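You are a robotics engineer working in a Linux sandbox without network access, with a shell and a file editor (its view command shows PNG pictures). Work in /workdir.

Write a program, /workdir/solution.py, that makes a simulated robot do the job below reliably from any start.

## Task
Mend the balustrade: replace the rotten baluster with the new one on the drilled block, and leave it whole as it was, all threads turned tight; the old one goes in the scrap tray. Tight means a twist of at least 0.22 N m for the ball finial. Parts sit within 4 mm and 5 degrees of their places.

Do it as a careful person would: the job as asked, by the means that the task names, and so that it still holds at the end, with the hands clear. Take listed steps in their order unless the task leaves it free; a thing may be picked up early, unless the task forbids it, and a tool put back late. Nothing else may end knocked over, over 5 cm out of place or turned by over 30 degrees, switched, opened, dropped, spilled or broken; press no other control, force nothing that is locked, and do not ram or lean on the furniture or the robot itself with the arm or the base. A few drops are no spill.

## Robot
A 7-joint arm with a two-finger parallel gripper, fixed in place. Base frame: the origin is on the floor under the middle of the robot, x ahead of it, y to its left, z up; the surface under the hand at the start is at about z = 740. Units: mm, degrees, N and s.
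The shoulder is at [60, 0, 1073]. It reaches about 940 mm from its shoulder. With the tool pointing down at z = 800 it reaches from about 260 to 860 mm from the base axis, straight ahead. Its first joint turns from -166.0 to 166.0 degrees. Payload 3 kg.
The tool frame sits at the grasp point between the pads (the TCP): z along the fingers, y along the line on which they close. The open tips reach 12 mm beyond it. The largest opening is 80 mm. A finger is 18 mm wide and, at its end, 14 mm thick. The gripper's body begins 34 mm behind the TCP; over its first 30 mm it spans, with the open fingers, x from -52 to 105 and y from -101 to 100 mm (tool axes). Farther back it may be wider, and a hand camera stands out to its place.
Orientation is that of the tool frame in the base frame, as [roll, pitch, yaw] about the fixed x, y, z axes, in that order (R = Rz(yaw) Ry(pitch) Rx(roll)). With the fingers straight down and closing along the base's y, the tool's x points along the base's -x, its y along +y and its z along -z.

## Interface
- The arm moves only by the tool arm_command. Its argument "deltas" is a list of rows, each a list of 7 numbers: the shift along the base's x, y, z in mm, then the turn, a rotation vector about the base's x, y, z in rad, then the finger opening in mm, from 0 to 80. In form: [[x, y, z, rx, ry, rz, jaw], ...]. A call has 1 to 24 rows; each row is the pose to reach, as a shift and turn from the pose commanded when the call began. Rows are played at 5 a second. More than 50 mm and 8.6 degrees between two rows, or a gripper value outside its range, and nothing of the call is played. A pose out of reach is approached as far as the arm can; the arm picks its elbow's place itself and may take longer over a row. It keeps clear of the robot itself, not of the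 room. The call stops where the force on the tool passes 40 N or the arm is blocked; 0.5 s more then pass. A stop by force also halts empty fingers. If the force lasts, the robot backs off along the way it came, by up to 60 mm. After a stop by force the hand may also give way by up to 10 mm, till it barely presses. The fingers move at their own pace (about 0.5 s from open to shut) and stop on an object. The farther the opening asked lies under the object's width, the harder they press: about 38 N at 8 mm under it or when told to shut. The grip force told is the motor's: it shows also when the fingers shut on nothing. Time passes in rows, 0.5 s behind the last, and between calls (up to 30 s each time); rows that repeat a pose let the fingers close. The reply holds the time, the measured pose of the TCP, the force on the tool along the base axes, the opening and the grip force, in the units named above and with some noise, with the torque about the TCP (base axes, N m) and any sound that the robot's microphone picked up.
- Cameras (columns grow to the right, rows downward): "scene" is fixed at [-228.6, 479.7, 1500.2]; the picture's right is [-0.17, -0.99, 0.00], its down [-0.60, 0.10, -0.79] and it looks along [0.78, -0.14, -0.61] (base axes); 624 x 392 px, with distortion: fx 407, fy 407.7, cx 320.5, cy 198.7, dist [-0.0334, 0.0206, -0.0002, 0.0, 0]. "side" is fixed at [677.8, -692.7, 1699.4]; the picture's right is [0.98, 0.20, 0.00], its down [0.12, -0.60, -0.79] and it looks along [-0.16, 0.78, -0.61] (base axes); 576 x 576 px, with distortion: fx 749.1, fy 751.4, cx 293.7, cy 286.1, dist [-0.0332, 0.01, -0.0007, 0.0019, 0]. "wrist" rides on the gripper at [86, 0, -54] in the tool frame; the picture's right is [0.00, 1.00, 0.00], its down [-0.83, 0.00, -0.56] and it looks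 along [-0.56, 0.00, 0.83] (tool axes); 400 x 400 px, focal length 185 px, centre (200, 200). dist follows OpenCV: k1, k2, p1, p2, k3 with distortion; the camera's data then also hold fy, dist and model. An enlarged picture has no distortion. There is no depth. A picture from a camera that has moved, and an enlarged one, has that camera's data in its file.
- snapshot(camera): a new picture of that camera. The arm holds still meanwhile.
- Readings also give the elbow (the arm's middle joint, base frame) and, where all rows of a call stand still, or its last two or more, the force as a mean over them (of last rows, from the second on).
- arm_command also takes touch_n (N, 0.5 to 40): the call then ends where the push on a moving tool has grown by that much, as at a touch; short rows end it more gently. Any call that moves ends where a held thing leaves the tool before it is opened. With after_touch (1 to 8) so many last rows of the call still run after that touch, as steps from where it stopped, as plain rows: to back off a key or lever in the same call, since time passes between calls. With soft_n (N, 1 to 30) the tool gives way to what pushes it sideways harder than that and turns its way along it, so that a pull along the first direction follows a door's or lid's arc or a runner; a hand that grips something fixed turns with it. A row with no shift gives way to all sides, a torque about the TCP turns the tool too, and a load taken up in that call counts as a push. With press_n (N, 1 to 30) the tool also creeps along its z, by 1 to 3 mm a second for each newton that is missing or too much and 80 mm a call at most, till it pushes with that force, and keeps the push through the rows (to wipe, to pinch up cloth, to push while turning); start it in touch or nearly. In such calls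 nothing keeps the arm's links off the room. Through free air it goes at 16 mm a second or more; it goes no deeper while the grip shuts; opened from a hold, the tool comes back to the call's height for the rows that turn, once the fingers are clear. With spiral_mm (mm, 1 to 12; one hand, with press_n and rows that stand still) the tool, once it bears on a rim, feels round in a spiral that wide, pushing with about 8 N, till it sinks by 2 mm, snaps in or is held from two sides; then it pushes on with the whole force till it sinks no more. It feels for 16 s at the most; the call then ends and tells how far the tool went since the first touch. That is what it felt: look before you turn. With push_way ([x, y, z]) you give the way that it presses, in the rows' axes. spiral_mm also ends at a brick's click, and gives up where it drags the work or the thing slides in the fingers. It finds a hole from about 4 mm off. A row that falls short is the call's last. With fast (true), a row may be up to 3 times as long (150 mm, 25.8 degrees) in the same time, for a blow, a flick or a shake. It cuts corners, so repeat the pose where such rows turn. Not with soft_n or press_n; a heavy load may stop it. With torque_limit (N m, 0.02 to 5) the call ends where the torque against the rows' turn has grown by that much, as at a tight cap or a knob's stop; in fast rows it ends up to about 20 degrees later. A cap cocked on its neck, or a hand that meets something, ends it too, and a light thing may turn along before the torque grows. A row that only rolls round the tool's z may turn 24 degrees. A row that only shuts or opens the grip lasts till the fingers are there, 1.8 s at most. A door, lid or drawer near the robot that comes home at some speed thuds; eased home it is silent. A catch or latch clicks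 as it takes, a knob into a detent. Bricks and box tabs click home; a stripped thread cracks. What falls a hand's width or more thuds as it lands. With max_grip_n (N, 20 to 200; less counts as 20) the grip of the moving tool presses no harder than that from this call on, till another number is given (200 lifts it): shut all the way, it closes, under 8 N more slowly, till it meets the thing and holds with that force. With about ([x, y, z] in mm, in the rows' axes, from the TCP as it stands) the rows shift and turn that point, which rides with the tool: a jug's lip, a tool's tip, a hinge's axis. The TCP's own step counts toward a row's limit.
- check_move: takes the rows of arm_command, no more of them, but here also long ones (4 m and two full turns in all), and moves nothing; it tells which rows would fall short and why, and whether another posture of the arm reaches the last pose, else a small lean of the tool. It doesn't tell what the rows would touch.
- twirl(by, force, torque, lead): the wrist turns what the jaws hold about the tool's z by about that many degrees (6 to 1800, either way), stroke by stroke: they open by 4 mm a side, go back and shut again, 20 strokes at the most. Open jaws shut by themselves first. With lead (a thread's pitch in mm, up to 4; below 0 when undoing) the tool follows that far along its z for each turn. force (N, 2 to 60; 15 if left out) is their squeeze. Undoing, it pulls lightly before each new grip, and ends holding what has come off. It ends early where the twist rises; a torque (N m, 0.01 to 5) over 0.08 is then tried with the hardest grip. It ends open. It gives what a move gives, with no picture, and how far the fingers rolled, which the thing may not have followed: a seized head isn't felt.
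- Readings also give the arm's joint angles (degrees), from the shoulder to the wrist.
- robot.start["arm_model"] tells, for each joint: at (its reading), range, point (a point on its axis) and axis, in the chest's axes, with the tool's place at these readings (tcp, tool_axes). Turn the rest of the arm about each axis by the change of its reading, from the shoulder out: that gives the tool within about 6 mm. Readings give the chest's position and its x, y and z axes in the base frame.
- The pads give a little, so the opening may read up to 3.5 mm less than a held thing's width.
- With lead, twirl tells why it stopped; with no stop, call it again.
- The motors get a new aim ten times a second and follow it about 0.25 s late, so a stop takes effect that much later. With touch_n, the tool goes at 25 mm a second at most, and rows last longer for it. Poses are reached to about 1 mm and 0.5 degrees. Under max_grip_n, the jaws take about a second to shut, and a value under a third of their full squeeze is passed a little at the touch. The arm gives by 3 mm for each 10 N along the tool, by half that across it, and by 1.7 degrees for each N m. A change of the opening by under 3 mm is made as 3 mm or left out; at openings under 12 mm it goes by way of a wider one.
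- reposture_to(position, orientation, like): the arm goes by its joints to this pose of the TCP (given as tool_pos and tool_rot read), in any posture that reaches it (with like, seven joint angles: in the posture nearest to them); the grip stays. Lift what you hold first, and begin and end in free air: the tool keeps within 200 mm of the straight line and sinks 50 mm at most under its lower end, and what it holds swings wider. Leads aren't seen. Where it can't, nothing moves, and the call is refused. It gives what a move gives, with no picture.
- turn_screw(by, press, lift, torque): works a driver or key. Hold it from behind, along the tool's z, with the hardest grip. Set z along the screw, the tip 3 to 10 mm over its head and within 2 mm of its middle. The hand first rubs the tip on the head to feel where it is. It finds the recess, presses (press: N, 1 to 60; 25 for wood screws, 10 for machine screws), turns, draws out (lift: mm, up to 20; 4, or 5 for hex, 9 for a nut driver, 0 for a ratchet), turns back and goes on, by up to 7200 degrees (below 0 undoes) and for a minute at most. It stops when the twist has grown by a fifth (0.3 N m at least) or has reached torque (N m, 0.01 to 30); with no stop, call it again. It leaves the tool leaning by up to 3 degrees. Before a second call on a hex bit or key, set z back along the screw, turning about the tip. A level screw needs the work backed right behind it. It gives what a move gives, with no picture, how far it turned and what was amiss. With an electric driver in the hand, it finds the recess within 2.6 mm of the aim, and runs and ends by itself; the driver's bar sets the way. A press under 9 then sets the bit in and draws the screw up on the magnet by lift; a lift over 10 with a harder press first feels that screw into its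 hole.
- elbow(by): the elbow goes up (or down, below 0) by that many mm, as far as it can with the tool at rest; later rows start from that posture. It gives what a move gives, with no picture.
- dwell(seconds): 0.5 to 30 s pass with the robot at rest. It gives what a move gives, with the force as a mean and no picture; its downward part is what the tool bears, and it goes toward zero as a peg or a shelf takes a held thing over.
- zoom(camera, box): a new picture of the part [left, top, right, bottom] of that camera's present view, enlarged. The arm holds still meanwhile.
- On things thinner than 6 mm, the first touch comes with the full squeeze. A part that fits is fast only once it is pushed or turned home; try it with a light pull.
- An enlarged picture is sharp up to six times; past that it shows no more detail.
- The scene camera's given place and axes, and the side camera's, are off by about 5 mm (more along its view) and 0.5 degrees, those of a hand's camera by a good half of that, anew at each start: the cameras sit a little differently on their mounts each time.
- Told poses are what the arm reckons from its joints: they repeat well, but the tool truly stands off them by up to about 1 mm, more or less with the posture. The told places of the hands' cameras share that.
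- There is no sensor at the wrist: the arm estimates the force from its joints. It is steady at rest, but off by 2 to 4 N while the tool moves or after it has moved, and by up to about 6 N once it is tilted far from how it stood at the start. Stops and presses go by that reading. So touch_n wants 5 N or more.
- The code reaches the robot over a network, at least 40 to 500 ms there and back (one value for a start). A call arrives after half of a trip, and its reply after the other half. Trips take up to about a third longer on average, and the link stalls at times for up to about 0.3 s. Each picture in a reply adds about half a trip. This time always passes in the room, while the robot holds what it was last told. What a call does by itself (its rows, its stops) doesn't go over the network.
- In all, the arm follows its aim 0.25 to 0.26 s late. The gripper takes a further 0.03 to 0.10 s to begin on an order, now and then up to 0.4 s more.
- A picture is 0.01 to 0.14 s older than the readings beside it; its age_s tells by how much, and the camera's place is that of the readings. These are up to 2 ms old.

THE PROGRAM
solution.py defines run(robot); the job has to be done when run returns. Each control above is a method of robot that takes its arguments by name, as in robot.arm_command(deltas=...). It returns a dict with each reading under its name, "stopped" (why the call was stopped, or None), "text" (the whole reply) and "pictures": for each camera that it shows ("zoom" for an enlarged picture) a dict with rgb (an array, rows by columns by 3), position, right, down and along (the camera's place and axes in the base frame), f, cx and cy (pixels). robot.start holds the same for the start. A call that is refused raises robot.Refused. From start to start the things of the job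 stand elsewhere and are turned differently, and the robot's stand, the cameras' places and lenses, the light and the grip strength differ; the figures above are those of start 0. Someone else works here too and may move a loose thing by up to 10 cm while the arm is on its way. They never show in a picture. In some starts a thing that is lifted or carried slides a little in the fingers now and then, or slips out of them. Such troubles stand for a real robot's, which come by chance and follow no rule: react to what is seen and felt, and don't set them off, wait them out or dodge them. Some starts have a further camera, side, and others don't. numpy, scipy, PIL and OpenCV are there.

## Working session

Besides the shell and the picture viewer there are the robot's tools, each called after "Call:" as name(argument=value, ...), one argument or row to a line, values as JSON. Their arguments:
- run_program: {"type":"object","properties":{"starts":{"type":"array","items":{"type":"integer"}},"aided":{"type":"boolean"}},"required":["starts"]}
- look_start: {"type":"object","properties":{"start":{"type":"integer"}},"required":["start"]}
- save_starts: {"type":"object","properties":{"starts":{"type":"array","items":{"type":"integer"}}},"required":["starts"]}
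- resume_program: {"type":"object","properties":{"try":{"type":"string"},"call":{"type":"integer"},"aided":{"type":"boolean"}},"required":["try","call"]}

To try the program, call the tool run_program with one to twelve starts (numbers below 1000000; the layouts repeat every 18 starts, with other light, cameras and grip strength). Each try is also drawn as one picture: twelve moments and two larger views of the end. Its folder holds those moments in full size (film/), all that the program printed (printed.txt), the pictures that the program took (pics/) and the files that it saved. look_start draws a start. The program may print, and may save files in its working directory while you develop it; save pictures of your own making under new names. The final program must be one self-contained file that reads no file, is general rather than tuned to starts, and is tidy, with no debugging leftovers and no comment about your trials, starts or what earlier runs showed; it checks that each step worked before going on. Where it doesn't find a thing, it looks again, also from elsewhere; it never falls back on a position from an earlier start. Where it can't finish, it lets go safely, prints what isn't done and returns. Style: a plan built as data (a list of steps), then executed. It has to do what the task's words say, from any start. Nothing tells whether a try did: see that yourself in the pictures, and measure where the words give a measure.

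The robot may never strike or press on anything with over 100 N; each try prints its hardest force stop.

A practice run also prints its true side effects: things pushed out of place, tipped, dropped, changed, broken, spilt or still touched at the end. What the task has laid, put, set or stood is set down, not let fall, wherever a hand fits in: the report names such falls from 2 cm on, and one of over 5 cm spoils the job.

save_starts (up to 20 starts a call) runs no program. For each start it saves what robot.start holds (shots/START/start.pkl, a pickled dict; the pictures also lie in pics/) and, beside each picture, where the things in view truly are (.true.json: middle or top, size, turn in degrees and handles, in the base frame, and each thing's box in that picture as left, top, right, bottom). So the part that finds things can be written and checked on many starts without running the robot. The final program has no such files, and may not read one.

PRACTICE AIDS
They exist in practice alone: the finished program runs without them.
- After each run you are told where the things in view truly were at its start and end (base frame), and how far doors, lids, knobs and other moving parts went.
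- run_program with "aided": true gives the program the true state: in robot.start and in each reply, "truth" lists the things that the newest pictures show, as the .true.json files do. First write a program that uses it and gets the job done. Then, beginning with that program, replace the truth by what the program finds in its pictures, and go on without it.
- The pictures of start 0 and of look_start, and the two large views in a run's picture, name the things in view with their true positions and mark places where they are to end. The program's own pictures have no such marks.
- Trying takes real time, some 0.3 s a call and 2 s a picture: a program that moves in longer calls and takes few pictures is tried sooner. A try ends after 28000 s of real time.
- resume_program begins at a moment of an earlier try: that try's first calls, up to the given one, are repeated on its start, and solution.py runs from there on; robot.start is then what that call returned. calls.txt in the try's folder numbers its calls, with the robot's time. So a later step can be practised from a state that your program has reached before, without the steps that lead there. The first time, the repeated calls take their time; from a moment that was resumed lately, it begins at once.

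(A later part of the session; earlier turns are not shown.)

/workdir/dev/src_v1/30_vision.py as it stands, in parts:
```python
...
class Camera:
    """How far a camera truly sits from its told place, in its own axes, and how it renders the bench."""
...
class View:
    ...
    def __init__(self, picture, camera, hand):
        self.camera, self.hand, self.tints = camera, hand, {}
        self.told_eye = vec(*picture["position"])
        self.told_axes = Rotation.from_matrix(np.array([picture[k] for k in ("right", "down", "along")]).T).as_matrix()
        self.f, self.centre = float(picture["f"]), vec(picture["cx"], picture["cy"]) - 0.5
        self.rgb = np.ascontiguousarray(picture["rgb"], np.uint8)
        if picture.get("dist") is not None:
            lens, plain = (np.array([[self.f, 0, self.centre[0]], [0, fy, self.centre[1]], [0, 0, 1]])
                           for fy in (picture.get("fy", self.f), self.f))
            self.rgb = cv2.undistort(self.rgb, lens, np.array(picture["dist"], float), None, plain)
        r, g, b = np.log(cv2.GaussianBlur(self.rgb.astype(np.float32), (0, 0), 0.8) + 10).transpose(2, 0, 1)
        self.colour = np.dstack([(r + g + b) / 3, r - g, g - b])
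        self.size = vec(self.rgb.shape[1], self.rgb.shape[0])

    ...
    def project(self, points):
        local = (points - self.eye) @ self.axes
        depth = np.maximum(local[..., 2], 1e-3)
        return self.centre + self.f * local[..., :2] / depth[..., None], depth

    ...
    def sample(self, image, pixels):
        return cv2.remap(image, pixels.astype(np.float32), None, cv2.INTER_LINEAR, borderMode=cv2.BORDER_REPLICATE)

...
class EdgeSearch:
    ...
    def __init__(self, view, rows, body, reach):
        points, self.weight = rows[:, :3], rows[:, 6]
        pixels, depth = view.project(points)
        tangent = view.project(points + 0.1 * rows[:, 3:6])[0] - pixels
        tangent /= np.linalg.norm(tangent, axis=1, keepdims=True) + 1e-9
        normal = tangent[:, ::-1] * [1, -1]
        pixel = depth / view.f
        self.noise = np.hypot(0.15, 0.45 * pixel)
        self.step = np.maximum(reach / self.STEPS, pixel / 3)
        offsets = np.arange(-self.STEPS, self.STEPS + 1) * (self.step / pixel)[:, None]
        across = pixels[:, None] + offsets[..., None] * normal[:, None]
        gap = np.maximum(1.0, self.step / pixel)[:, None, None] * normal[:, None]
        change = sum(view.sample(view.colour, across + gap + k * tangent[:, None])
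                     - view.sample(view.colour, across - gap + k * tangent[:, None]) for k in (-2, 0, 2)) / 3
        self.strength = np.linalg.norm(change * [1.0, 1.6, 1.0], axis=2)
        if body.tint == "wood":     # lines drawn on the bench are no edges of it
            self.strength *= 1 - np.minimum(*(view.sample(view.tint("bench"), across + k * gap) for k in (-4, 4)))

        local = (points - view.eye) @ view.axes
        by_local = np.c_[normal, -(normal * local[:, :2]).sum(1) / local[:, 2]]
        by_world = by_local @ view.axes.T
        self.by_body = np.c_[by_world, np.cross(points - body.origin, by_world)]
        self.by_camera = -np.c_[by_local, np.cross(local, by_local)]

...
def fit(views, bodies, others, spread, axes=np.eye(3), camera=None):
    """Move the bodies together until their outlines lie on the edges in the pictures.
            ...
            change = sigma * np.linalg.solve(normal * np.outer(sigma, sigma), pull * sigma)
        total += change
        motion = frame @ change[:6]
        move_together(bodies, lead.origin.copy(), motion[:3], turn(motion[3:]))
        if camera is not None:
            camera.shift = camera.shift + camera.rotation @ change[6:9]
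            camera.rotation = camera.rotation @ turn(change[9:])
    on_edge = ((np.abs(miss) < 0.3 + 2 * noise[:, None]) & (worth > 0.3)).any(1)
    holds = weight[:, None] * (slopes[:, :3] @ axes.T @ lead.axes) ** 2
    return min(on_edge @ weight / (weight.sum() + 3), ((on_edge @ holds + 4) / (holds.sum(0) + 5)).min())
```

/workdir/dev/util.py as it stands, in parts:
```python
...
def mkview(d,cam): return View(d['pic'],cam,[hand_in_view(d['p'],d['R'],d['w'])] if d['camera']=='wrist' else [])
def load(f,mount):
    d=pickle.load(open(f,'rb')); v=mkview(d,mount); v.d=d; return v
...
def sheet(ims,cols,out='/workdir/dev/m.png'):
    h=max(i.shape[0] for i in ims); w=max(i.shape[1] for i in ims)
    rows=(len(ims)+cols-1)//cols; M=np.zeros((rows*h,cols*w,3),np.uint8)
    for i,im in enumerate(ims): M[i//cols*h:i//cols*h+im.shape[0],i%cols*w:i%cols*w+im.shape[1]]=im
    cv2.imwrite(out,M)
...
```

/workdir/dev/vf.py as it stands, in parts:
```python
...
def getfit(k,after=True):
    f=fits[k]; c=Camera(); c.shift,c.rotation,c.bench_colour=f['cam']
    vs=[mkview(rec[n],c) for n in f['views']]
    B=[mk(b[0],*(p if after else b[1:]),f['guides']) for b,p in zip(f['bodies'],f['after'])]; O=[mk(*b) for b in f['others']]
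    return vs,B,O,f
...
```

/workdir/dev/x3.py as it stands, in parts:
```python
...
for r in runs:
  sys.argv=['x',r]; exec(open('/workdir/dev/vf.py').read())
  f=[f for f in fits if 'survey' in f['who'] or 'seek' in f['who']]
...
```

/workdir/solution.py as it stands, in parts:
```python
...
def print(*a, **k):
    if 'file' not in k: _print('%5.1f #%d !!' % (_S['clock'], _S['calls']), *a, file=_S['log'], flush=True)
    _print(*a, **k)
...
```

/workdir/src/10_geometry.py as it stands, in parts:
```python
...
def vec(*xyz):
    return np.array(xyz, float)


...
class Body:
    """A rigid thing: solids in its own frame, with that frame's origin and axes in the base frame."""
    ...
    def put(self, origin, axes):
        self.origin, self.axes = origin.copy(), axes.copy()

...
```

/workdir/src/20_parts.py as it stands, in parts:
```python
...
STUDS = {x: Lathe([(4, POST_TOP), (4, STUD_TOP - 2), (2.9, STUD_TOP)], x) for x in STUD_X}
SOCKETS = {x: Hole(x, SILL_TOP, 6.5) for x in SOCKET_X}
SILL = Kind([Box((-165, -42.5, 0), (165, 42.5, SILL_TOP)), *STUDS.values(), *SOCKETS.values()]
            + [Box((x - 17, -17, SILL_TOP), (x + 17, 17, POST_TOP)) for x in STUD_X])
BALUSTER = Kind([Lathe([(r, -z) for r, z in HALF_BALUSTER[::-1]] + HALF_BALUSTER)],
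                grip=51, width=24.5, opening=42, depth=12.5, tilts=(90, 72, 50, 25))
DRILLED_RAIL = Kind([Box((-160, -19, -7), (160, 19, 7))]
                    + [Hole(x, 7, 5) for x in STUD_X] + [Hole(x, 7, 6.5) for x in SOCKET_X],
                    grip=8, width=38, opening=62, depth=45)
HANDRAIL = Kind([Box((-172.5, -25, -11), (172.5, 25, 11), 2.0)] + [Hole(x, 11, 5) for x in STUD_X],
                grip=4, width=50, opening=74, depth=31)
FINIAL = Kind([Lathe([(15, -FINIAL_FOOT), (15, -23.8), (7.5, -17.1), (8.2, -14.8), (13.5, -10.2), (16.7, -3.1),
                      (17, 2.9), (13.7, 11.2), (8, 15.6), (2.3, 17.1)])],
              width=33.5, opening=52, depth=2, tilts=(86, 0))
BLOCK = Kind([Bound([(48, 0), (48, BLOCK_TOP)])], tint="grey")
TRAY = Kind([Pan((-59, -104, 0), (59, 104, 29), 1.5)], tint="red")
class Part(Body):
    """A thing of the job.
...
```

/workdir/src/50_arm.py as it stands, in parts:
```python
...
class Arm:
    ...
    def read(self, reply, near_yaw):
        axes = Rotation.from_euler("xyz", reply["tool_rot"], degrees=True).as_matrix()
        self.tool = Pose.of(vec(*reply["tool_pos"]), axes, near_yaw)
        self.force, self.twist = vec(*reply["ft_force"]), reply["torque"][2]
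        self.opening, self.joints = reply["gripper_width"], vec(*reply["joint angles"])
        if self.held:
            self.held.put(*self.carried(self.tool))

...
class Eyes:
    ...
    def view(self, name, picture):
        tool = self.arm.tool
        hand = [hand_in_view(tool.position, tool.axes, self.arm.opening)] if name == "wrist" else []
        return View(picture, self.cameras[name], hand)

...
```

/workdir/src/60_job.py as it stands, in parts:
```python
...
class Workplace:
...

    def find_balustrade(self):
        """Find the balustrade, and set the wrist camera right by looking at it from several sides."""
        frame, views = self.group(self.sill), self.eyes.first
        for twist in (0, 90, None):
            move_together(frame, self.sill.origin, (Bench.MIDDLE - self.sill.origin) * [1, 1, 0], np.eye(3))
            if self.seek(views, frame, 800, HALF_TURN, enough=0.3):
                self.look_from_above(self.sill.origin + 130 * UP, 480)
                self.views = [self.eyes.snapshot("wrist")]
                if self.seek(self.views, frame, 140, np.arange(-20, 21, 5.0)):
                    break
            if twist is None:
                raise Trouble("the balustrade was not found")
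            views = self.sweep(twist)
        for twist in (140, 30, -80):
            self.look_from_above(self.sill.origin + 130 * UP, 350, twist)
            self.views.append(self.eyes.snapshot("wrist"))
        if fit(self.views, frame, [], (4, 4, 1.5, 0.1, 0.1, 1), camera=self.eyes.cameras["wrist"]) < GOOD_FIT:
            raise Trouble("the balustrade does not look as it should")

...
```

```bash
cd /workdir && cat dev/debug.py dev/lg.sh dev/mk.sh dev/sum.sh dev/st.py dev/vf.py; ls; ls tries 2>/dev/null | tail -20; nproc
```

```text
# ======== development logging (not part of the solution)
import pickle, inspect, traceback, os
np.set_printoptions(precision=1, suppress=True, linewidth=200)
_S = dict(clock=0, n=0, calls=0, rec=[], truth=None, log=None, job=None, k=0)
def _log(*a):
    print('%5.1f #%d' % (_S['clock'], _S['calls']), *a, file=_S['log'], flush=True)
def _swivel(r):
    axes = Rotation.from_euler('xyz', r['tool_rot'], degrees=True).as_matrix()
    span = unit(Pose.of(vec(*r['tool_pos']), axes).wrist()[0] - SHOULDER); e = vec(*r['elbow']) - SHOULDER
    side = unit(np.cross(UP, span)); return math.degrees(math.atan2(e @ side, e @ np.cross(span, side)))
class _Robot:
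    def __init__(s, r): s.r, s.start, s.Refused = r, r.start, r.Refused
    def __getattr__(s, name):
        def call(**kw):
            r = getattr(s.r, name)(**kw); _S['calls'] += 1
            _S['clock'] = r.get('clock', _S['clock']); _S['truth'] = r.get('truth', _S['truth'])
            if name == 'check_move' and 'short' in r['text']: _log('   check', r['text'][-110:])
            if name == 'reposture_to': _log('   reposture', r['joint angles'], r['stopped'])
            if name == 'arm_command':
                who = [f.function for f in inspect.stack()[3:7]]
                ex = [l for l in r['text'].split('\n') if l.startswith(('sound', 'heard', 'out of reach')) or 'leant' in l]
                _log('  ', '<'.join(who[:3]), len(kw['deltas']), {k: v for k, v in kw.items() if k != 'deltas'} or '', vec(*r['tool_pos']), 'F', vec(*r['ft_force']), 'Tz', r['torque'][2], 'w', r['gripper_width'], (r['stopped'] or '')[:90], r.get('sound', ''), *ex, 'J', ' '.join('%d' % a for a in r['joint angles']), 'sw %d' % _swivel(r))
            return r
        return call
_view = Eyes.view
def _v(self, name, pic):
    v = _view(self, name, pic); t = self.arm.tool; v.n = _S['n']; _S['n'] += 1
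    _S['rec'].append(dict(pic=pic, p=t.position, R=t.axes, w=self.arm.opening, camera=name, truth=_S['truth'])); return v
Eyes.view = _v
_fit = fit
_fits = []
def fit(views, bodies, others, spread, *a, **k):
    before = bodies[0].pose(); who = [f.function for f in inspect.stack()[1:4]]
    cam = views[0].camera
    entry = dict(views=[v.n for v in views], bodies=[(b.name, *b.pose()) for b in bodies], others=[(b.name, *b.pose()) for b in others if b not in bodies], spread=spread, axes=a, cam=(cam.shift, cam.rotation, cam.bench_colour), who=who, guides=[float(s.origin[0]) if hasattr(s,'origin') else float(s.centre[0]) for s in bodies[0].solids] if bodies[0].name == 'guides' else None)
    r = _fit(views, bodies, others, spread, *a, **k); b = bodies[0]
    if who[0] == 'fit_held': return r
    return _note(views, bodies, entry, who, before, r)
_held = fit_held
def fit_held(view, part, others, axes):
    cam = view.camera; before = part.pose(); who = ['check_hold'] + [f.function for f in inspect.stack()[2:4]]
    entry = dict(views=[view.n], bodies=[(part.name, *before)], others=[(b.name, *b.pose()) for b in others if b is not part], spread=(3,.5,3,.3,3,.3), axes=(axes,), cam=(cam.shift, cam.rotation, cam.bench_colour), who=who, guides=None)
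    return _note([view], [part], entry, who, before, _held(view, part, others, axes))
def _note(views, bodies, entry, who, before, r):
    b = bodies[0]
    entry.update(after=[b.pose() for b in bodies], share=r); _fits.append(entry)
    tr = ''
    if _S['truth']:
        ts = [t for t in _S['truth'] if t.get('centre') and (b.name.split()[-1] in t['name'])]
        if ts:
            t = min(ts, key=lambda t: np.linalg.norm(vec(*t['centre']) - b.origin)); tr = 'true %s %s %s' % (t['centre'], t['yaw'], t.get('tilt'))
    _log('fit%d' % (len(_fits) - 1), '<'.join(who[:2]), 'v%d' % views[-1].n, b.name, len(bodies), '%.2f' % r, b.origin, 'yaw %.1f tilt %.1f' % (b.yaw(), b.tilt()), 'd', b.origin - before[0], tr)
    return r
_KINDS = {k: v for k, v in globals().items() if isinstance(v, Kind)}
class _P(pickle.Pickler):
    def persistent_id(s, o):
        if isinstance(o, _Robot): return 'robot'
        if isinstance(o, View): return 'view'
        if isinstance(o, type) and o.__name__ in globals() and globals()[o.__name__] is o and o.__module__ == Kind.__module__: return 'g:' + o.__name__
        for k, v in _KINDS.items():
            if o is v: return 'g:' + k
            if o is v.solids: return 's:' + k
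class _U(pickle.Unpickler):
    def persistent_load(s, i): return _S['robot'] if i == 'robot' else None if i == 'view' else _Job if i == 'g:Job' else globals()[i[2:]] if i[0] == 'g' else globals()[i[2:]].solids
_Job = Job
def _wrap(k, title, step):
    def f(job, *a):
        _S['job'] = job; _log('==', k, title)
        if k > 1 and not os.path.exists('state%d.pkl' % k):
            globals()['Job'] = _Job
            with open('state%d.pkl' % k, 'wb') as o: _P(o).dump((job, _S['calls']))
        return step(job, *a)
    return f
PLAN = [(t, _wrap(k, t, s), *a) for k, (t, s, *a) in enumerate(PLAN)]
_RESUME = None
_DROPS = []
_lift = Handling.lift
def _l(self, part):
    key = (part.name, part.base is self.sill); _lift(self, part)
    if _DROPS and _DROPS[0] == 'random':
        rng = _S.setdefault('rng', np.random.default_rng(int(1000 * abs(sum(_S['robot'].start['joint angles']))) + int(_S['robot'].start['pictures']['wrist']['rgb'].sum()))); done = _S.setdefault('done', set())
        p = _DROPS[1].get(part.name.split()[-1], 0) * (1 if key[1] or 'new' in part.name else 0.3)
        if key not in done and rng.uniform() < p: _DROPS.append((part.name, (*rng.uniform(-2, 2, 2), rng.uniform(25, 70)), rng.uniform(-2, 2)))
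        done.add(key)
    for d in list(_DROPS):
        if isinstance(d, tuple) and d[0] == part.name:
            _DROPS.remove(d); a = self.arm
            a.move(Pose(a.aim.position + vec(*d[1]), a.aim.yaw, a.aim.lean + d[2], a.aim.roll))
            a.held = None; a.lost = part; a.set_jaw(min(80, part.kind.width + 25)); raise Trouble('dropped ' + part.name)
Handling.lift = _l
_run = run
_print = print
def print(*a, **k):
    if 'file' not in k: _print('%5.1f #%d !!' % (_S['clock'], _S['calls']), *a, file=_S['log'], flush=True)
    _print(*a, **k)
def run(robot):
    _S['log'] = open('log.txt', 'w')
    try:
        _S['robot'] = r = _Robot(robot)
        if _RESUME:
            job, _S['calls'] = _U(open('%s/state%d.pkl' % _RESUME[:2], 'rb')).load()
            job.views = []; job.eyes.first = [job.eyes.snapshot('scene')]; job.arm.pick_lean = 0; job.arm.joints = vec(*robot.start['joint angles'])
            globals()['Job'] = lambda robot: job
            PLAN[:] = PLAN[_RESUME[1]:_RESUME[2]]
        _run(r)
    except Exception: print(traceback.format_exc()[-900:])
    finally: pickle.dump(_S['rec'], open('rec.pkl', 'wb')); pickle.dump(_fits, open('fits.pkl', 'wb')); _S['log'].close()
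# lg.sh RUN [from-step] : compact log
d=$(ls -d /workdir/runs/$1*|head -1); awk -v k="== ${2:-}" 'index($0,k){f=1} f' $d/log.txt | grep -v 'search<' | grep -v 'stroke<' | grep -v 'rate<' | sed -E 's/ Tz [-0-9.]+//; s/ +/ /g; s/\[ /[/g' | cut -c1-${W:-170}
# mk.sh [final] | mk.sh RUNDIR FIRSTSTEP ENDSTEP
cd /workdir
if [ "$1" = final ]; then cat src/[1-9]*.py > solution.py; else cat src/[1-9]*.py dev/debug.py > solution.py; fi
if [ -n "$2" ]; then d=$(ls -d /workdir/runs/$1*); echo "_RESUME = ('$d', $2, $3)" >> solution.py; basename $d; grep -m1 "== $2 " $d/log.txt; fi
python3 -c "import solution"; rm -rf __pycache__
if [ -n "$DROPS" ]; then echo "_DROPS[:] = [$DROPS]" >> solution.py; fi
# sum.sh RUNPREFIX : step times and troubles
for d in /workdir/runs/$1*; do echo "$(basename $d): $(grep '== ' $d/log.txt | awk '{printf "%s@%d ", $4, $1}')"; grep '!!' $d/log.txt | cut -c1-150 | head -8; done
exec(open('/workdir/dev/util.py').read())
class _U(pickle.Unpickler):
    def persistent_load(s, i): return None if i in('robot','view') else globals()[i[2:]] if i[0]=='g' else globals()[i[2:]].solids
    def find_class(s,m,n): return globals()[n] if n in globals() and m.split('.')[0] not in ('numpy','builtins','scipy') else super().find_class(m,n)
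def state(run,k): return _U(open(glob.glob(f'/workdir/runs/{run}*')[0]+f'/state{k}.pkl','rb')).load()[0]
def detail(j,pose,pts,op=None):
    return ' '.join('%s:%s'%(b.name[:4],[int(min(99,s.distance(b.local(pts)).min())) for s in b.solids]) for b in j.moving_bodies(pose,op or j.arm.jaw))
"""vf.py run size cols fitnumbers/vN... : overlays of fits"""
exec(open('/workdir/dev/util.py').read())
run=sys.argv[1]; run=run if '/' in run else glob.glob(f'/workdir/runs/{run}*')[0]
rec=pickle.load(open(run+'/rec.pkl','rb')); fits=pickle.load(open(run+'/fits.pkl','rb'))
def mk(n,o,a,g=None):
    K=dict(sill=SILL,tray=TRAY,block=BLOCK,baluster=BALUSTER,rail=DRILLED_RAIL,handrail=HANDRAIL,finial=FINIAL)
    if n=='guides': return Body(n,[{**STUDS,**SOCKETS}[x] for x in g],o,a,tint='grey')
    p=Part(n,K[n.split()[-1]]); p.put(o,a); p.tint='grey' if 'rotten' in n else p.tint; return p
def getfit(k,after=True):
    f=fits[k]; c=Camera(); c.shift,c.rotation,c.bench_colour=f['cam']
    vs=[mkview(rec[n],c) for n in f['views']]
    B=[mk(b[0],*(p if after else b[1:]),f['guides']) for b,p in zip(f['bodies'],f['after'])]; O=[mk(*b) for b in f['others']]
    return vs,B,O,f
if sys.argv[0].endswith('vf.py'):
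    sz=int(sys.argv[2]); ims=[]
    for a in sys.argv[4:]:
        if a[0]=='v': im=cv2.resize(rec[int(a[1:])]['pic']['rgb'][...,::-1],(sz,sz),interpolation=cv2.INTER_CUBIC)
        else:
            vs,B,O,f=getfit(int(a)); im=draw(vs[-1],B,O,k=sz/400); a+=' %s %.2f'%(B[0].name,f['share'])
        cv2.putText(im,a,(3,14),0,.5,(0,255,255),1); ims.append(im)
    sheet(ims,int(sys.argv[3]))
dev
pics
runs
shots
solution.py
src
start0
2
```

```bash
cd /workdir && ls runs | tail -15; W=200 sh dev/lg.sh 034_start32 | grep -n -i -E '!!|force|== ' | cut -c1-260 | head -50
```

```text
030_start14
031_start12
032_start12
033_start19
033_start21
033_start24
033_start28
033_start29
033_start32
034_start19
034_start21
034_start24
034_start28
034_start29
034_start32
1: 0.0 #0 == 0 find the balustrade
7: 20.4 #8 == 1 look the bench over
12: 34.5 #16 == 2 unscrew the first finial
28: 68.9 #31 shut_on<unscrew<take_off_finial 1 {'max_grip_n': 200} [401.4 233.5 971.9] F [-1.7 -0.3 1.6] w 33.0 stopped in row 1: the force on the tool passed its limit at 40 N (the readings are from af 
36: 87.7 #39 shut_on<unscrew<take_off_finial 1 {'max_grip_n': 200} [401.6 234.2 973.8] F [-2.7 -2.2 0.1] w 33.5 stopped in row 1: the force on the tool passed its limit at 40 N (the readings are from af 
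40: 96.8 #43 shut_on<unscrew<take_off_finial 1 {'max_grip_n': 200} [401.4 234.7 974.9] F [-0.3 -0.1 -0.9] w 35.4 stopped in row 1: the force on the tool passed its limit at 40 N (the readings are from af
59:134.1 #61 !! unscrew the first finial: dropped first finial
67:158.3 #72 == 2 unscrew the first finial
87:202.3 #92 set_down<take_off_finial<f 10 {'touch_n': 6} [558.8 49.5 768.9] F [0.7 0. -0.6] w 32.0 stopped in row 10: the force on the tool changed by as much as was asked; the commanded po J 13 27 -6 1
90:204.9 #94 == 3 unscrew the second finial
138:304.9 #140 !! unscrew the second finial: dropped second finial
146:329.0 #151 == 3 unscrew the second finial
147:329.0 #151 == 4 lift the handrail off
159:348.9 #162 !! lift the handrail off: dropped handrail
168:371.9 #174 == 4 lift the handrail off
169:371.9 #174 == 5 lift the drilled rail off
181:394.2 #185 !! lift the drilled rail off: dropped drilled rail
190:417.6 #197 == 5 lift the drilled rail off
208:457.1 #215 == 6 find the rotten baluster
211:462.5 #218 == 7 lay the rotten baluster in the tray
223:477.0 #229 !! lay the rotten baluster in the tray: dropped rotten baluster
232:502.1 #241 == 7 lay the rotten baluster in the tray
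255:549.3 #264 == 8 put the new baluster in
267:568.2 #276 !! put the new baluster in: dropped new baluster
276:593.8 #288 == 8 put the new baluster in
302:641.3 #315 == 9 put the drilled rail back
318:684.9 #345 !! put the drilled rail back: the fingers did not get round the drilled rail
319:684.9 #345 == 9 put the drilled rail back
335:726.6 #375 !! put the drilled rail back: the fingers did not get round the drilled rail
336:726.6 #375 == 9 put the drilled rail back
352:768.0 #405 !! put the drilled rail back: the fingers did not get round the drilled rail
353:768.0 #405 == 9 put the drilled rail back
369:809.6 #435 !! put the drilled rail back: the fingers did not get round the drilled rail
371:811.9 #436 !! Not done: put the drilled rail back; put the handrail back; screw the second finial tight; screw the first finial tight; check the balustrade; stand clear
```

```bash
cd /workdir && W=150 sh dev/lg.sh 034_start32 9 | grep -E 'fit|!!|==' | head -30; cat dev/util.py
```

```text
641.3 #315 == 9 put the drilled rail back
647.1 #318 fit572 confirm<locate v74 drilled rail 1 0.53 [240. 590.9 747.4] yaw 42.9 tilt 0.0 d [0.3 0.1 0.7] true [240.0, 590.0, 747.0] 43.0 0
655.5 #324 fit587 confirm<locate v77 drilled rail 1 0.52 [240. 590.9 747.6] yaw 42.9 tilt 0.0 d [0.4 0.7 0.9] true [240.0, 590.0, 747.0] 43.0 0
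663.9 #330 fit602 confirm<locate v80 drilled rail 1 0.53 [240.1 590.7 747.5] yaw 42.9 tilt 0.0 d [0.6 0.6 0.8] true [240.0, 590.0, 747.0] 43.0 0
672.2 #336 fit617 confirm<locate v83 drilled rail 1 0.52 [240.1 590.8 747.6] yaw 42.9 tilt 0.0 d [0.7 0.5 0.9] true [240.0, 590.0, 747.0] 43.0 0
680.6 #342 fit632 confirm<locate v86 drilled rail 1 0.52 [239.9 590.8 747.5] yaw 42.9 tilt 0.0 d [0.4 0.9 0.8] true [240.0, 590.0, 747.0] 43.0 0
684.9 #345 !! put the drilled rail back: the fingers did not get round the drilled rail
684.9 #345 == 9 put the drilled rail back
689.0 #348 fit648 confirm<locate v89 drilled rail 1 0.52 [239.9 590.8 747.4] yaw 42.9 tilt 0.0 d [0.3 0.7 0.7] true [240.0, 590.0, 747.0] 43.0 0
697.4 #354 fit663 confirm<locate v92 drilled rail 1 0.53 [239.8 590.7 747.8] yaw 42.9 tilt 0.0 d [0.1 0.6 1.1] true [240.0, 590.0, 747.0] 43.0 0
705.6 #360 fit679 confirm<locate v95 drilled rail 1 0.53 [240. 590.8 747.6] yaw 42.9 tilt 0.0 d [0.4 0.5 0.8] true [240.0, 590.0, 747.0] 43.0 0
714.0 #366 fit695 confirm<locate v98 drilled rail 1 0.52 [240. 590.8 747.5] yaw 42.9 tilt 0.0 d [0.4 0.6 0.8] true [240.0, 590.0, 747.0] 43.0 0
722.3 #372 fit710 confirm<locate v101 drilled rail 1 0.53 [240. 590.8 747.6] yaw 43.0 tilt 0.0 d [0.5 0.7 0.9] true [240.0, 590.0, 747.0] 43.0 0
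726.6 #375 !! put the drilled rail back: the fingers did not get round the drilled rail
726.6 #375 == 9 put the drilled rail back
730.7 #378 fit725 confirm<locate v104 drilled rail 1 0.51 [240.1 590.9 747.4] yaw 42.9 tilt 0.0 d [0.6 0.7 0.7] true [240.0, 590.0, 747.0] 43.0 0
738.9 #384 fit740 confirm<locate v107 drilled rail 1 0.52 [240. 590.7 747.6] yaw 42.9 tilt 0.0 d [0.3 0.5 0.9] true [240.0, 590.0, 747.0] 43.0 0
747.2 #390 fit755 confirm<locate v110 drilled rail 1 0.53 [239.8 590.6 747.7] yaw 42.9 tilt 0.0 d [0. 0.1 1. ] true [240.0, 590.0, 747.0] 43.0 0
755.5 #396 fit770 confirm<locate v113 drilled rail 1 0.51 [239.7 590.9 747.6] yaw 43.0 tilt 0.0 d [0.1 0.7 0.9] true [240.0, 590.0, 747.0] 43.0 0
763.9 #402 fit786 confirm<locate v116 drilled rail 1 0.52 [240. 590.7 747.6] yaw 42.9 tilt 0.0 d [0.4 0.6 0.9] true [240.0, 590.0, 747.0] 43.0 0
768.0 #405 !! put the drilled rail back: the fingers did not get round the drilled rail
768.0 #405 == 9 put the drilled rail back
772.2 #408 fit802 confirm<locate v119 drilled rail 1 0.52 [239.8 590.9 747.6] yaw 43.0 tilt 0.0 d [0.2 0.6 0.9] true [240.0, 590.0, 747.0] 43.0 0
780.4 #414 fit817 confirm<locate v122 drilled rail 1 0.53 [239.8 590.6 747.6] yaw 42.9 tilt 0.0 d [-0.1 0.5 0.9] true [240.0, 590.0, 747.0] 43.0 0
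788.8 #420 fit833 confirm<locate v125 drilled rail 1 0.53 [239.9 590.8 747.7] yaw 42.9 tilt 0.0 d [0.5 0.4 1. ] true [240.0, 590.0, 747.0] 43.0 0
797.2 #426 fit849 confirm<locate v128 drilled rail 1 0.52 [240.2 590.7 747.6] yaw 42.9 tilt 0.0 d [0.8 0.3 0.9] true [240.0, 590.0, 747.0] 43.0 0
805.5 #432 fit864 confirm<locate v131 drilled rail 1 0.53 [239.5 590.7 747.7] yaw 43.0 tilt 0.0 d [0.2 0.6 1. ] true [240.0, 590.0, 747.0] 43.0 0
809.6 #435 !! put the drilled rail back: the fingers did not get round the drilled rail
811.9 #436 !! Not done: put the drilled rail back; put the handrail back; screw the second finial tight; screw the first finial tight; check the balus
import glob,pickle,sys,json
src=''.join(open(f).read() for f in sorted(glob.glob('/workdir/src/[1-9]*.py')))
exec(compile(src,'solution','exec'))
np.set_printoptions(precision=2,suppress=True,linewidth=200)
def mkview(d,cam): return View(d['pic'],cam,[hand_in_view(d['p'],d['R'],d['w'])] if d['camera']=='wrist' else [])
def load(f,mount):
    d=pickle.load(open(f,'rb')); v=mkview(d,mount); v.d=d; return v
def draw(v,bodies,others=[],k=2,crop=None):
    im=cv2.resize(v.rgb[...,::-1],None,fx=k,fy=k,interpolation=cv2.INTER_CUBIC)
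    rows=v.outline(bodies,[o for o in others if o not in bodies]); px=(v.project(rows[:,:3])[0]+.5)*k-.5
    for p,w in zip(px,rows[:,6]): cv2.circle(im,(int(p[0]*16),int(p[1]*16)),16,(0,255,0) if w==1 else (255,0,255),-1,cv2.LINE_AA,4)
    return im
def sheet(ims,cols,out='/workdir/dev/m.png'):
    h=max(i.shape[0] for i in ims); w=max(i.shape[1] for i in ims)
    rows=(len(ims)+cols-1)//cols; M=np.zeros((rows*h,cols*w,3),np.uint8)
    for i,im in enumerate(ims): M[i//cols*h:i//cols*h+im.shape[0],i%cols*w:i%cols*w+im.shape[1]]=im
    cv2.imwrite(out,M)
def assembly(x,y,yaw):
    s=Body('sill',SILL,(x,y,740),yawed(yaw)); A=s.axes
    return [s,Body('dr',DRILLED_RAIL,s.world((0,0,173)),A),Body('hr',HANDRAIL,s.world((0,0,191)),A)]+[Body('b',BALUSTER,s.world((x,0,101)),A) for x in SOCKET_X]+[Body('f',FINIAL,s.world((x,0,202+FINIAL_FOOT)),A) for x in STUD_X]
```

```bash
cd /workdir && python3 dev/vf.py 034_start32 500 2 572 587 && grep -E ' #(2[3-9]|3[0-9]|4[0-9]|5[0-9]) ' runs/034_start32*/log.txt | sed -E 's/ +/ /g; s/ J .*//' | cut -c1-210; cat runs/034_start32*/calls.txt | sed -n 31,32p | cut -c1-600
```

```text
 50.5 #23 shut_on<unscrew<take_off_finial 1 {'max_grip_n': 200} [401.6 234. 969.5] F [ 1.4 2. -0.4] Tz -0.08 w 33.3
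 53.9 #24 unscrew<take_off_finial<f 14 [402.5 234.4 970.9] F [-0.1 1.3 0.6] Tz 0.05 w 33.3
 55.0 #25 unscrew<take_off_finial<f 1 [402.5 234.4 970.9] F [0.3 0.7 0.6] Tz 0.03 w 52.3
 58.5 #26 unscrew<take_off_finial<f 14 [402.4 234.5 970.8] F [-2. -0.3 0.2] Tz 0.01 w 52.3
 59.6 #27 shut_on<unscrew<take_off_finial 1 {'max_grip_n': 200} [401.5 234. 970.9] F [-3.7 -1.7 0.6] Tz -0.04 w 33.5
 63.1 #28 unscrew<take_off_finial<f 14 [401.7 233.9 971.9] F [-4.6 -1.9 1.2] Tz -0.03 w 33.5
 64.6 #29 unscrew<take_off_finial<f 1 [401.7 233.9 972. ] F [-0.6 -0.9 0.4] Tz 0.02 w 51.5
 68.0 #30 unscrew<take_off_finial<f 14 [401.9 234. 971.6] F [-0.5 0.8 0.5] Tz -0.04 w 51.5
 68.9 #31 shut_on<unscrew<take_off_finial 1 {'max_grip_n': 200} [401.4 233.5 971.9] F [-1.7 -0.3 1.6] Tz 0.01 w 33.0 stopped in row 1: the force on the tool passed its limit at 40 N (the readings are from af
 72.4 #32 unscrew<take_off_finial<f 14 [401.5 233.8 973.1] F [-2.8 -1.5 1.2] Tz -0.04 w 32.8
 73.9 #33 unscrew<take_off_finial<f 1 [401.5 233.8 973.1] F [ 0.8 0. -0.1] Tz -0.05 w 51.7
 77.4 #34 unscrew<take_off_finial<f 14 [402.4 234.6 972.7] F [-0.3 0.4 0.6] Tz -0.01 w 51.7
 78.5 #35 shut_on<unscrew<take_off_finial 1 {'max_grip_n': 200} [402.1 234.4 972.8] F [-1.7 -0.4 0.6] Tz -0.01 w 32.5
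 82.0 #36 unscrew<take_off_finial<f 14 [402.2 234.1 973.8] F [ 0.2 -1.5 -0.3] Tz -0.04 w 32.5
 83.1 #37 unscrew<take_off_finial<f 1 [402.2 234.1 973.9] F [ 0.7 -1.1 -0.6] Tz -0.02 w 52.5
 86.7 #38 unscrew<take_off_finial<f 14 [402.1 234.6 973.6] F [ 0. -0.5 -1.1] Tz -0.05 w 52.5
 87.7 #39 shut_on<unscrew<take_off_finial 1 {'max_grip_n': 200} [401.6 234.2 973.8] F [-2.7 -2.2 0.1] Tz 0.0 w 33.5 stopped in row 1: the force on the tool passed its limit at 40 N (the readings are from af
 91.1 #40 unscrew<take_off_finial<f 14 [402.2 234.2 974.9] F [-4. -2.7 -0.1] Tz -0.08 w 33.5
 92.4 #41 unscrew<take_off_finial<f 1 [402.2 234.3 975. ] F [-0.5 -0.6 -1.2] Tz -0.06 w 52.5
 95.9 #42 unscrew<take_off_finial<f 14 [402.1 234.8 974.7] F [ 0.3 0.5 -0.4] Tz 0.1 w 52.5
 96.8 #43 shut_on<unscrew<take_off_finial 1 {'max_grip_n': 200} [401.4 234.7 974.9] F [-0.3 -0.1 -0.9] Tz 0.03 w 35.4 stopped in row 1: the force on the tool passed its limit at 40 N (the readings are from af
100.3 #44 unscrew<take_off_finial<f 14 [402.3 234.5 976.3] F [-0.1 -1.3 1.2] Tz 0.04 w 32.2
101.4 #45 unscrew<take_off_finial<f 1 [402.3 234.5 976.3] F [-0.1 -1.5 1. ] Tz 0.01 w 52.3
104.9 #46 unscrew<take_off_finial<f 14 [402.8 234. 975.9] F [ 0.7 0.2 -0.7] Tz -0.03 w 52.3
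106.3 #47 shut_on<unscrew<take_off_finial 1 {'max_grip_n': 200} [402.4 233.8 976.1] F [-1. -1.1 0. ] Tz -0.05 w 33.3
109.8 #48 unscrew<take_off_finial<f 14 [402. 233.8 977.2] F [-1.1 -0.6 1.3] Tz -0.05 w 33.3
110.9 #49 unscrew<take_off_finial<f 1 [402.9 234.3 977.4] F [1.2 1. 0.3] Tz -0.03 w 52.3
114.5 #50 unscrew<take_off_finial<f 14 [402.9 234.4 977.3] F [-0.3 -0.7 1. ] Tz -0.03 w 52.3
115.5 #51 shut_on<unscrew<take_off_finial 1 {'max_grip_n': 200} [402.5 234.4 977.4] F [-1.7 -1. 2. ] Tz -0.05 w 33.3
119.0 #52 unscrew<take_off_finial<f 14 [402.8 234.6 977.8] F [-0.5 -0.4 -1.6] Tz -0.05 w 33.3
120.1 #53 unscrew<take_off_finial<f 1 [402.6 234.5 977.8] F [ 0.2 0.5 -1.6] Tz -0.04 w 52.3
123.5 #54 unscrew<take_off_finial<f 14 [402.8 234.8 977.3] F [-0.5 -0.5 -0.5] Tz -0.02 w 52.3
124.6 #55 shut_on<unscrew<take_off_finial 1 {'max_grip_n': 200} [402.7 234.9 977.4] F [-0.4 -0.4 -0.4] Tz -0.02 w 32.5
128.2 #56 unscrew<take_off_finial<f 14 [402.6 234.3 977.5] F [-0.1 -0.3 -1. ] Tz 0.02 w 32.5
129.1 #57 move<comes_away<unscrew 1 [402.3 234.4 980.7] F [ 0.1 0.2 -1.1] Tz -0.06 w 32.5
129.9 #58 move<comes_away<unscrew 1 [402.5 234.2 977.5] F [ 0.7 -0.5 -0.7] Tz 0.05 w 32.5
131.7 #59 pull<lift<_l 5 {'touch_n': 9} [402.5 234.4 993.3] F [ 0.9 -0.6 -1.2] Tz -0.06 w 32.5
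31 68.9 s arm_command
32 72.4 s arm_command
```

View /workdir/dev/m.png

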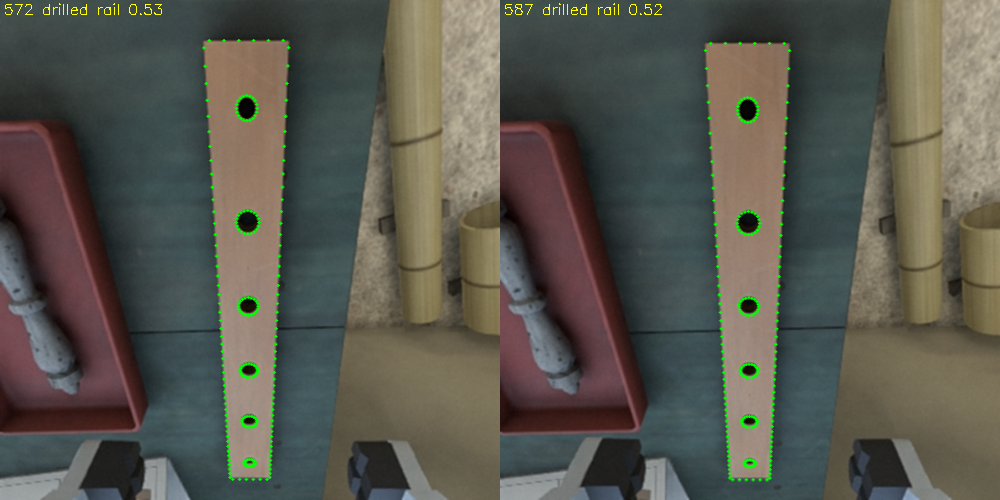

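```bash
cd /workdir && cat > dev/why.py <<'E'
import sys
sys.argv=['x',sys.argv[1]]+sys.argv[2:]
exec(open('/workdir/dev/vf.py').read())
import re
s=open('/workdir/src/30_vision.py').read()
i=s.index('def fit(')
exec(s[i:].replace("    holds = weight","    globals()['DBG']=(outlines,on_edge,miss,worth,noise,weight,slopes)\n    holds = weight").replace("    return min(on_edge @","    print(on_edge @ weight / (weight.sum() + 3), ((on_edge @ holds + 4) / (holds.sum(0) + 5)))\n    return min(on_edge @"))
ims=[]
for k in sys.argv[2:]:
    vs,B,O,f=getfit(int(k),False)
    fit(vs,B,O,f['spread'],*f['axes'])
    outl,on,miss,worth,noise,weight,sl=DBG
    v,rows=outl[-1]; K=2
    im=cv2.resize(v.rgb[...,::-1],None,fx=K,fy=K,interpolation=cv2.INTER_CUBIC)
    px=(v.project(rows[:,:3])[0]+.5)*K-.5
    for p,o,w in zip(px,on[-len(px):],worth[-len(px):]): cv2.circle(im,(int(p[0]),int(p[1])),2,(0,255,0) if o else (0,0,255) if w.max()>.3 else (255,0,0),-1)
    ims.append(im)
sheet(ims,2)
E
python3 dev/why.py 034_start32 572
```

```text
0.6723404255319149 [0.53 0.76 0.61]
```

View /workdir/dev/m.png

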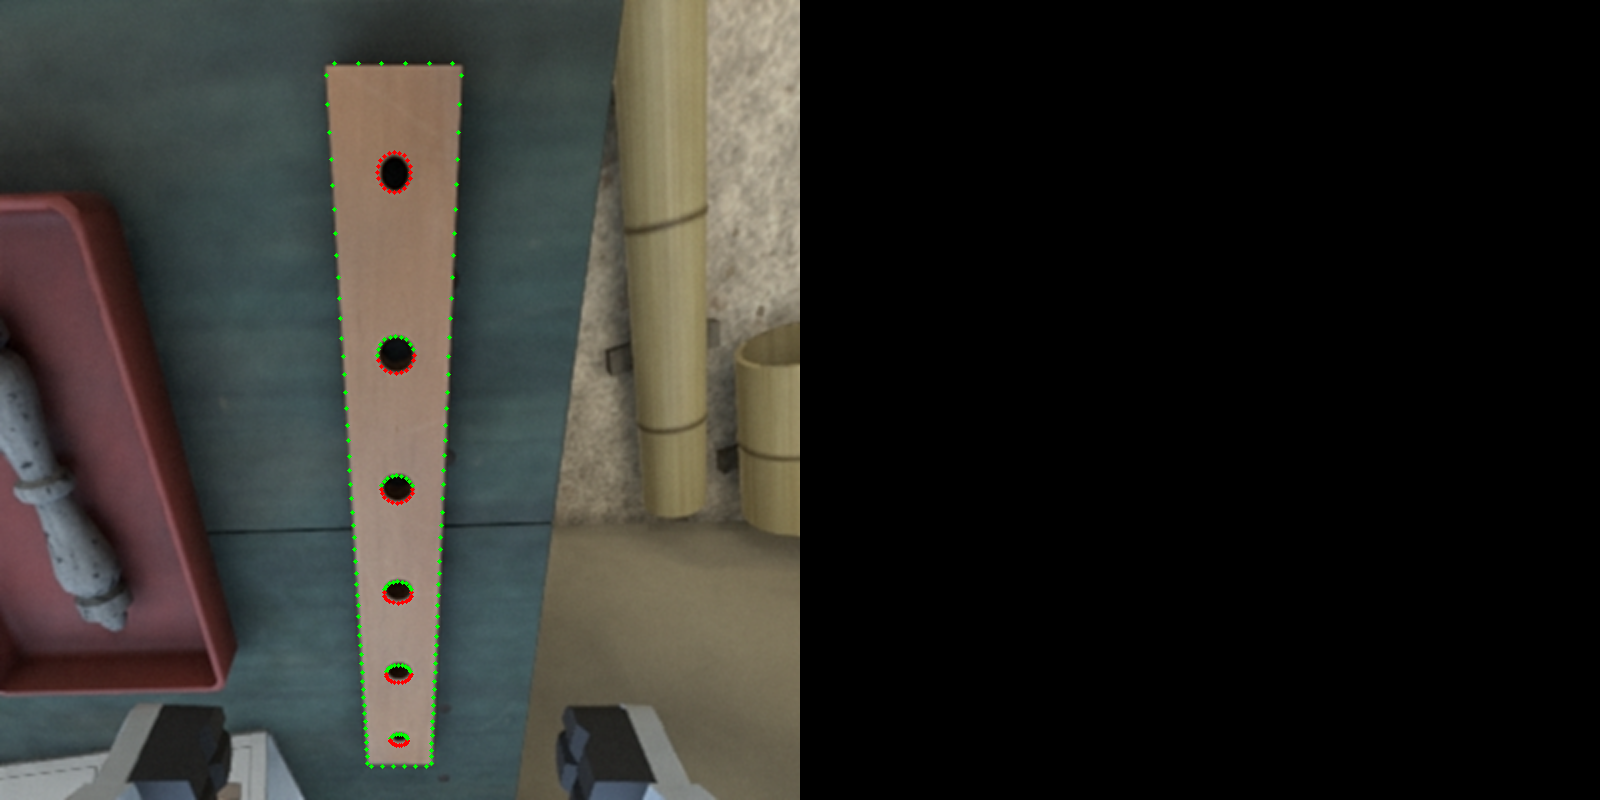

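```bash
cd /workdir && ls runs | awk -F_ '{print $1}' | uniq -c | tail -22 | tr '\n' ' '; cat > dev/reg.py <<'E'
"""reg.py variant runs... : refit recorded confirm / guides / hold fits"""
import sys
args=sys.argv[1:]
exec(open('/workdir/dev/util.py').read())
var=args[0]
s=open('/workdir/src/30_vision.py').read()
old="np.log(cv2.GaussianBlur(self.rgb.astype(np.float32), (0, 0), 0.8) + 10)"
if var=='B': s=s.replace(old,"cv2.GaussianBlur(np.log(self.rgb.astype(np.float32) + 10), (0, 0), 0.8)")
if var[0]=='C':
    s=s.replace("        self.size = vec(","        r, g, b = cv2.GaussianBlur(%s*np.log(self.rgb.astype(np.float32) + %s), (0, 0), 0.8).transpose(2, 0, 1)\n        self.soft = np.dstack([(r + g + b) / 3, r - g, g - b])\n        self.size = vec("%((80+float(var[1:]))/90,var[1:])).replace("view.sample(view.colour, across","view.sample(view.soft, across")
exec(s)
def mk(n,o,a,g=None):
    K=dict(sill=SILL,tray=TRAY,block=BLOCK,baluster=BALUSTER,rail=DRILLED_RAIL,handrail=HANDRAIL,finial=FINIAL)
    if n=='guides': return Body(n,[{**STUDS,**SOCKETS}[x] for x in g],o,a,tint='grey')
    p=Part(n,K[n.split()[-1]]); p.put(o,a); p.tint='grey' if 'rotten' in n else p.tint; return p
out={}
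for run in [d for a in args[1:] for d in sorted(glob.glob(f'/workdir/runs/{a}*'))]:
    try: rec=pickle.load(open(run+'/rec.pkl','rb')); fits=pickle.load(open(run+'/fits.pkl','rb'))
    except Exception: continue
    for k,f in enumerate(fits):
        if f['who'][0] in('search','rate','find_balustrade'): continue
        if run.endswith('034_start32') and k>600: continue
        c=Camera(); c.shift,c.rotation,c.bench_colour=f['cam']
        vs=[mkview(rec[n],c) for n in f['views']]
        held=f['who'][0]=='check_hold'
        B=[mk(b[0],*(p if held else b[1:]),f['guides']) for b,p in zip(f['bodies'],f['after'])]; O=[mk(*b) for b in f['others']]
        r=fit(vs,B,O,(2,.5,1,.3,1,.3) if held else f['spread'],*f['axes'])
        out[run.split('/')[-1],k]=('<'.join(f['who'][:2]) if not held else 'hold',B[0].name.split()[-1],len(B),r,B[0].origin,f['share'],f['after'][0][0])
pickle.dump(out,open(f'/workdir/dev/reg_{var}.pkl','wb'))
E
(time python3 dev/reg.py A 034 029 028 027) 2>&1 | tail -4 & python3 dev/reg.py B 034 029 028 027; wait
```

```text
      2 013       1 014       3 015       1 016       1 017       1 018       1 019       1 020       2 021       6 022       6 023       6 024       1 025       1 026       1 027       1 028       1 029       1 030       1 031       1 032       6 033       6 034 
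real	0m37.240s
user	0m36.932s
sys	0m0.296s
```

```bash
cd /workdir && R="034 033 024 023"; (python3 dev/reg.py A $R; python3 dev/reg.py C30 $R) & (python3 dev/reg.py B $R; python3 dev/reg.py C60 $R); wait
cat > dev/regsum.py <<'E'
import pickle,sys,numpy as np,collections
V=sys.argv[1:]; D={v:pickle.load(open(f'/workdir/dev/reg_{v}.pkl','rb')) for v in V}
G=collections.defaultdict(list)
for k,e in D[V[0]].items(): G[e[:2]+(e[2]>1,)].append(k)
for g,ks in sorted(G.items()):
    line='%-24s %-9s %d n%3d'%(g[0][:24],g[1],g[2],len(ks))
    for v in V:
        r=np.array([D[v][k][3] for k in ks]); d=np.array([np.linalg.norm(D[v][k][4]-D[V[0]][k][4]) for k in ks])
        line+=' | %s %.2f %.2f %.2f'%(v,np.sort(r)[min(1,len(r)-1)],np.percentile(r,15),np.median(r))+(' d%.2f'%np.median(d) if v!=V[0] else '')
    print(line)
E
python3 dev/regsum.py A B C30 C60
```

```text
confirm<find_anew        sill      1 n 22 | A 0.35 0.56 0.75 | B 0.35 0.56 0.77 d0.15 | C30 0.35 0.55 0.77 d0.19 | C60 0.34 0.53 0.77 d0.21
confirm<find_fallen      sill      1 n  1 | A 0.76 0.76 0.76 | B 0.77 0.77 0.77 d0.16 | C30 0.76 0.76 0.76 d0.15 | C60 0.76 0.76 0.76 d0.16
confirm<locate           baluster  0 n 21 | A 0.76 0.81 0.84 | B 0.77 0.80 0.83 d0.11 | C30 0.78 0.79 0.84 d0.12 | C60 0.79 0.81 0.84 d0.13
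confirm<locate           baluster  1 n 19 | A 0.83 0.84 0.86 | B 0.83 0.84 0.86 d0.05 | C30 0.83 0.84 0.87 d0.05 | C60 0.83 0.84 0.87 d0.05
confirm<locate           finial    0 n110 | A 0.74 0.86 0.92 | B 0.74 0.86 0.92 d0.08 | C30 0.75 0.86 0.92 d0.10 | C60 0.77 0.86 0.92 d0.10
confirm<locate           handrail  0 n 38 | A 0.59 0.71 0.88 | B 0.73 0.76 0.87 d0.32 | C30 0.76 0.82 0.89 d0.35 | C60 0.78 0.86 0.92 d0.37
confirm<locate           rail      0 n 36 | A 0.52 0.62 0.87 | B 0.62 0.75 0.91 d0.25 | C30 0.63 0.80 0.91 d0.24 | C60 0.66 0.83 0.93 d0.27
confirm<locate           sill      1 n247 | A 0.31 0.81 0.87 | B 0.33 0.81 0.87 d0.14 | C30 0.33 0.81 0.87 d0.16 | C60 0.34 0.81 0.87 d0.18
confirm<locate           tray      0 n 33 | A 0.66 0.81 0.86 | B 0.66 0.80 0.86 d0.14 | C30 0.74 0.81 0.86 d0.22 | C60 0.61 0.80 0.87 d0.49
confirm<reach_for        baluster  0 n 40 | A 0.91 0.92 0.95 | B 0.90 0.92 0.94 d0.15 | C30 0.90 0.92 0.94 d0.19 | C60 0.87 0.91 0.94 d0.20
confirm<reach_for        finial    0 n 90 | A 0.85 0.90 0.94 | B 0.84 0.90 0.93 d0.06 | C30 0.84 0.90 0.94 d0.07 | C60 0.84 0.90 0.94 d0.08
confirm<reach_for        handrail  0 n 36 | A 0.80 0.80 0.80 | B 0.80 0.80 0.80 d0.10 | C30 0.80 0.80 0.80 d0.11 | C60 0.80 0.80 0.80 d0.13
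confirm<reach_for        rail      0 n 33 | A 0.67 0.73 0.91 | B 0.85 0.91 0.94 d0.07 | C30 0.88 0.91 0.93 d0.07 | C60 0.88 0.91 0.94 d0.08
confirm<scrap            baluster  0 n 15 | A 0.88 0.89 0.94 | B 0.88 0.89 0.94 d0.41 | C30 0.88 0.89 0.94 d0.47 | C60 0.88 0.89 0.94 d0.52
find_fallen<recover      finial    0 n  3 | A 0.66 0.33 0.66 | B 0.64 0.34 0.64 d1.06 | C30 0.62 0.30 0.62 d1.11 | C60 0.64 0.36 0.64 d1.18
hold                     baluster  0 n 65 | A 0.88 0.89 0.94 | B 0.87 0.89 0.94 d0.15 | C30 0.88 0.89 0.94 d0.18 | C60 0.87 0.90 0.94 d0.20
hold                     finial    0 n 55 | A 0.90 0.92 0.95 | B 0.87 0.93 0.95 d0.05 | C30 0.88 0.93 0.95 d0.07 | C60 0.90 0.93 0.95 d0.08
hold                     handrail  0 n 42 | A 0.80 0.80 0.80 | B 0.80 0.80 0.80 d0.10 | C30 0.80 0.80 0.80 d0.11 | C60 0.80 0.80 0.80 d0.13
hold                     rail      0 n 48 | A 0.66 0.82 0.96 | B 0.88 0.96 0.97 d0.08 | C30 0.88 0.96 0.97 d0.09 | C60 0.89 0.96 0.97 d0.09
inspect<f                baluster  0 n 32 | A 0.64 0.69 0.76 | B 0.66 0.68 0.76 d0.27 | C30 0.65 0.68 0.74 d0.32 | C60 0.66 0.70 0.74 d0.36
inspect<f                finial    0 n 16 | A 0.71 0.76 0.84 | B 0.73 0.76 0.84 d0.18 | C30 0.73 0.76 0.84 d0.19 | C60 0.73 0.76 0.84 d0.22
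inspect<f                handrail  0 n  8 | A 0.86 0.86 0.90 | B 0.86 0.86 0.89 d0.23 | C30 0.86 0.86 0.90 d0.27 | C60 0.85 0.86 0.90 d0.31
inspect<f                rail      0 n  6 | A 0.00 0.00 0.00 | B 0.00 0.00 0.00 d0.03 | C30 0.00 0.00 0.00 d0.03 | C60 0.00 0.00 0.00 d0.05
sight_guides<seat        guides    0 n 45 | A 0.70 0.76 0.84 | B 0.70 0.77 0.84 d0.07 | C30 0.70 0.78 0.84 d0.09 | C60 0.70 0.76 0.84 d0.09
sight_guides<start_threa guides    0 n 22 | A 0.73 0.75 0.79 | B 0.73 0.75 0.78 d0.02 | C30 0.73 0.75 0.79 d0.03 | C60 0.73 0.75 0.79 d0.03
```

```bash
cd /workdir && ls runs/034_start32* | head -20; grep -l 'limit at 40' runs/*/log.txt | while read f; do echo $f $(grep -c 'limit at 40' $f) $(grep 'limit at 40' $f | awk '{print $3}' | sed 's/^#[0-9]*//' | sort | uniq -c | head -3); done; grep -rh -i 'hardest' runs/034*/*.txt | head; grep -h 'shut_on<unscrew' runs/034_start32*/log.txt | head -2
```

```text
calls.txt
film
film.png
fits.pkl
log.txt
pics
printed.txt
rec.pkl
solution.py
state2.pkl
state3.pkl
state4.pkl
state5.pkl
state6.pkl
state7.pkl
state8.pkl
state9.pkl
runs/014_start0/log.txt 1 1 set_down<take_off_rail<f
runs/015_start5/log.txt 1 1 shut_on<take<scrap
runs/022_start6/log.txt 2 1 !! 1 move<reach_for<take
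runs/034_start32/log.txt 3 3 shut_on<unscrew<take_off_finial
 50.5 #23    shut_on<unscrew<take_off_finial 1 {'max_grip_n': 200} [401.6 234.  969.5] F [ 1.4  2.  -0.4] Tz -0.08 w 33.3   J 16 -14 17 150 6 43 95 sw 4
 59.6 #27    shut_on<unscrew<take_off_finial 1 {'max_grip_n': 200} [401.5 234.  970.9] F [-3.7 -1.7  0.6] Tz -0.04 w 33.5   J 17 -15 17 150 6 43 95 sw 4
```

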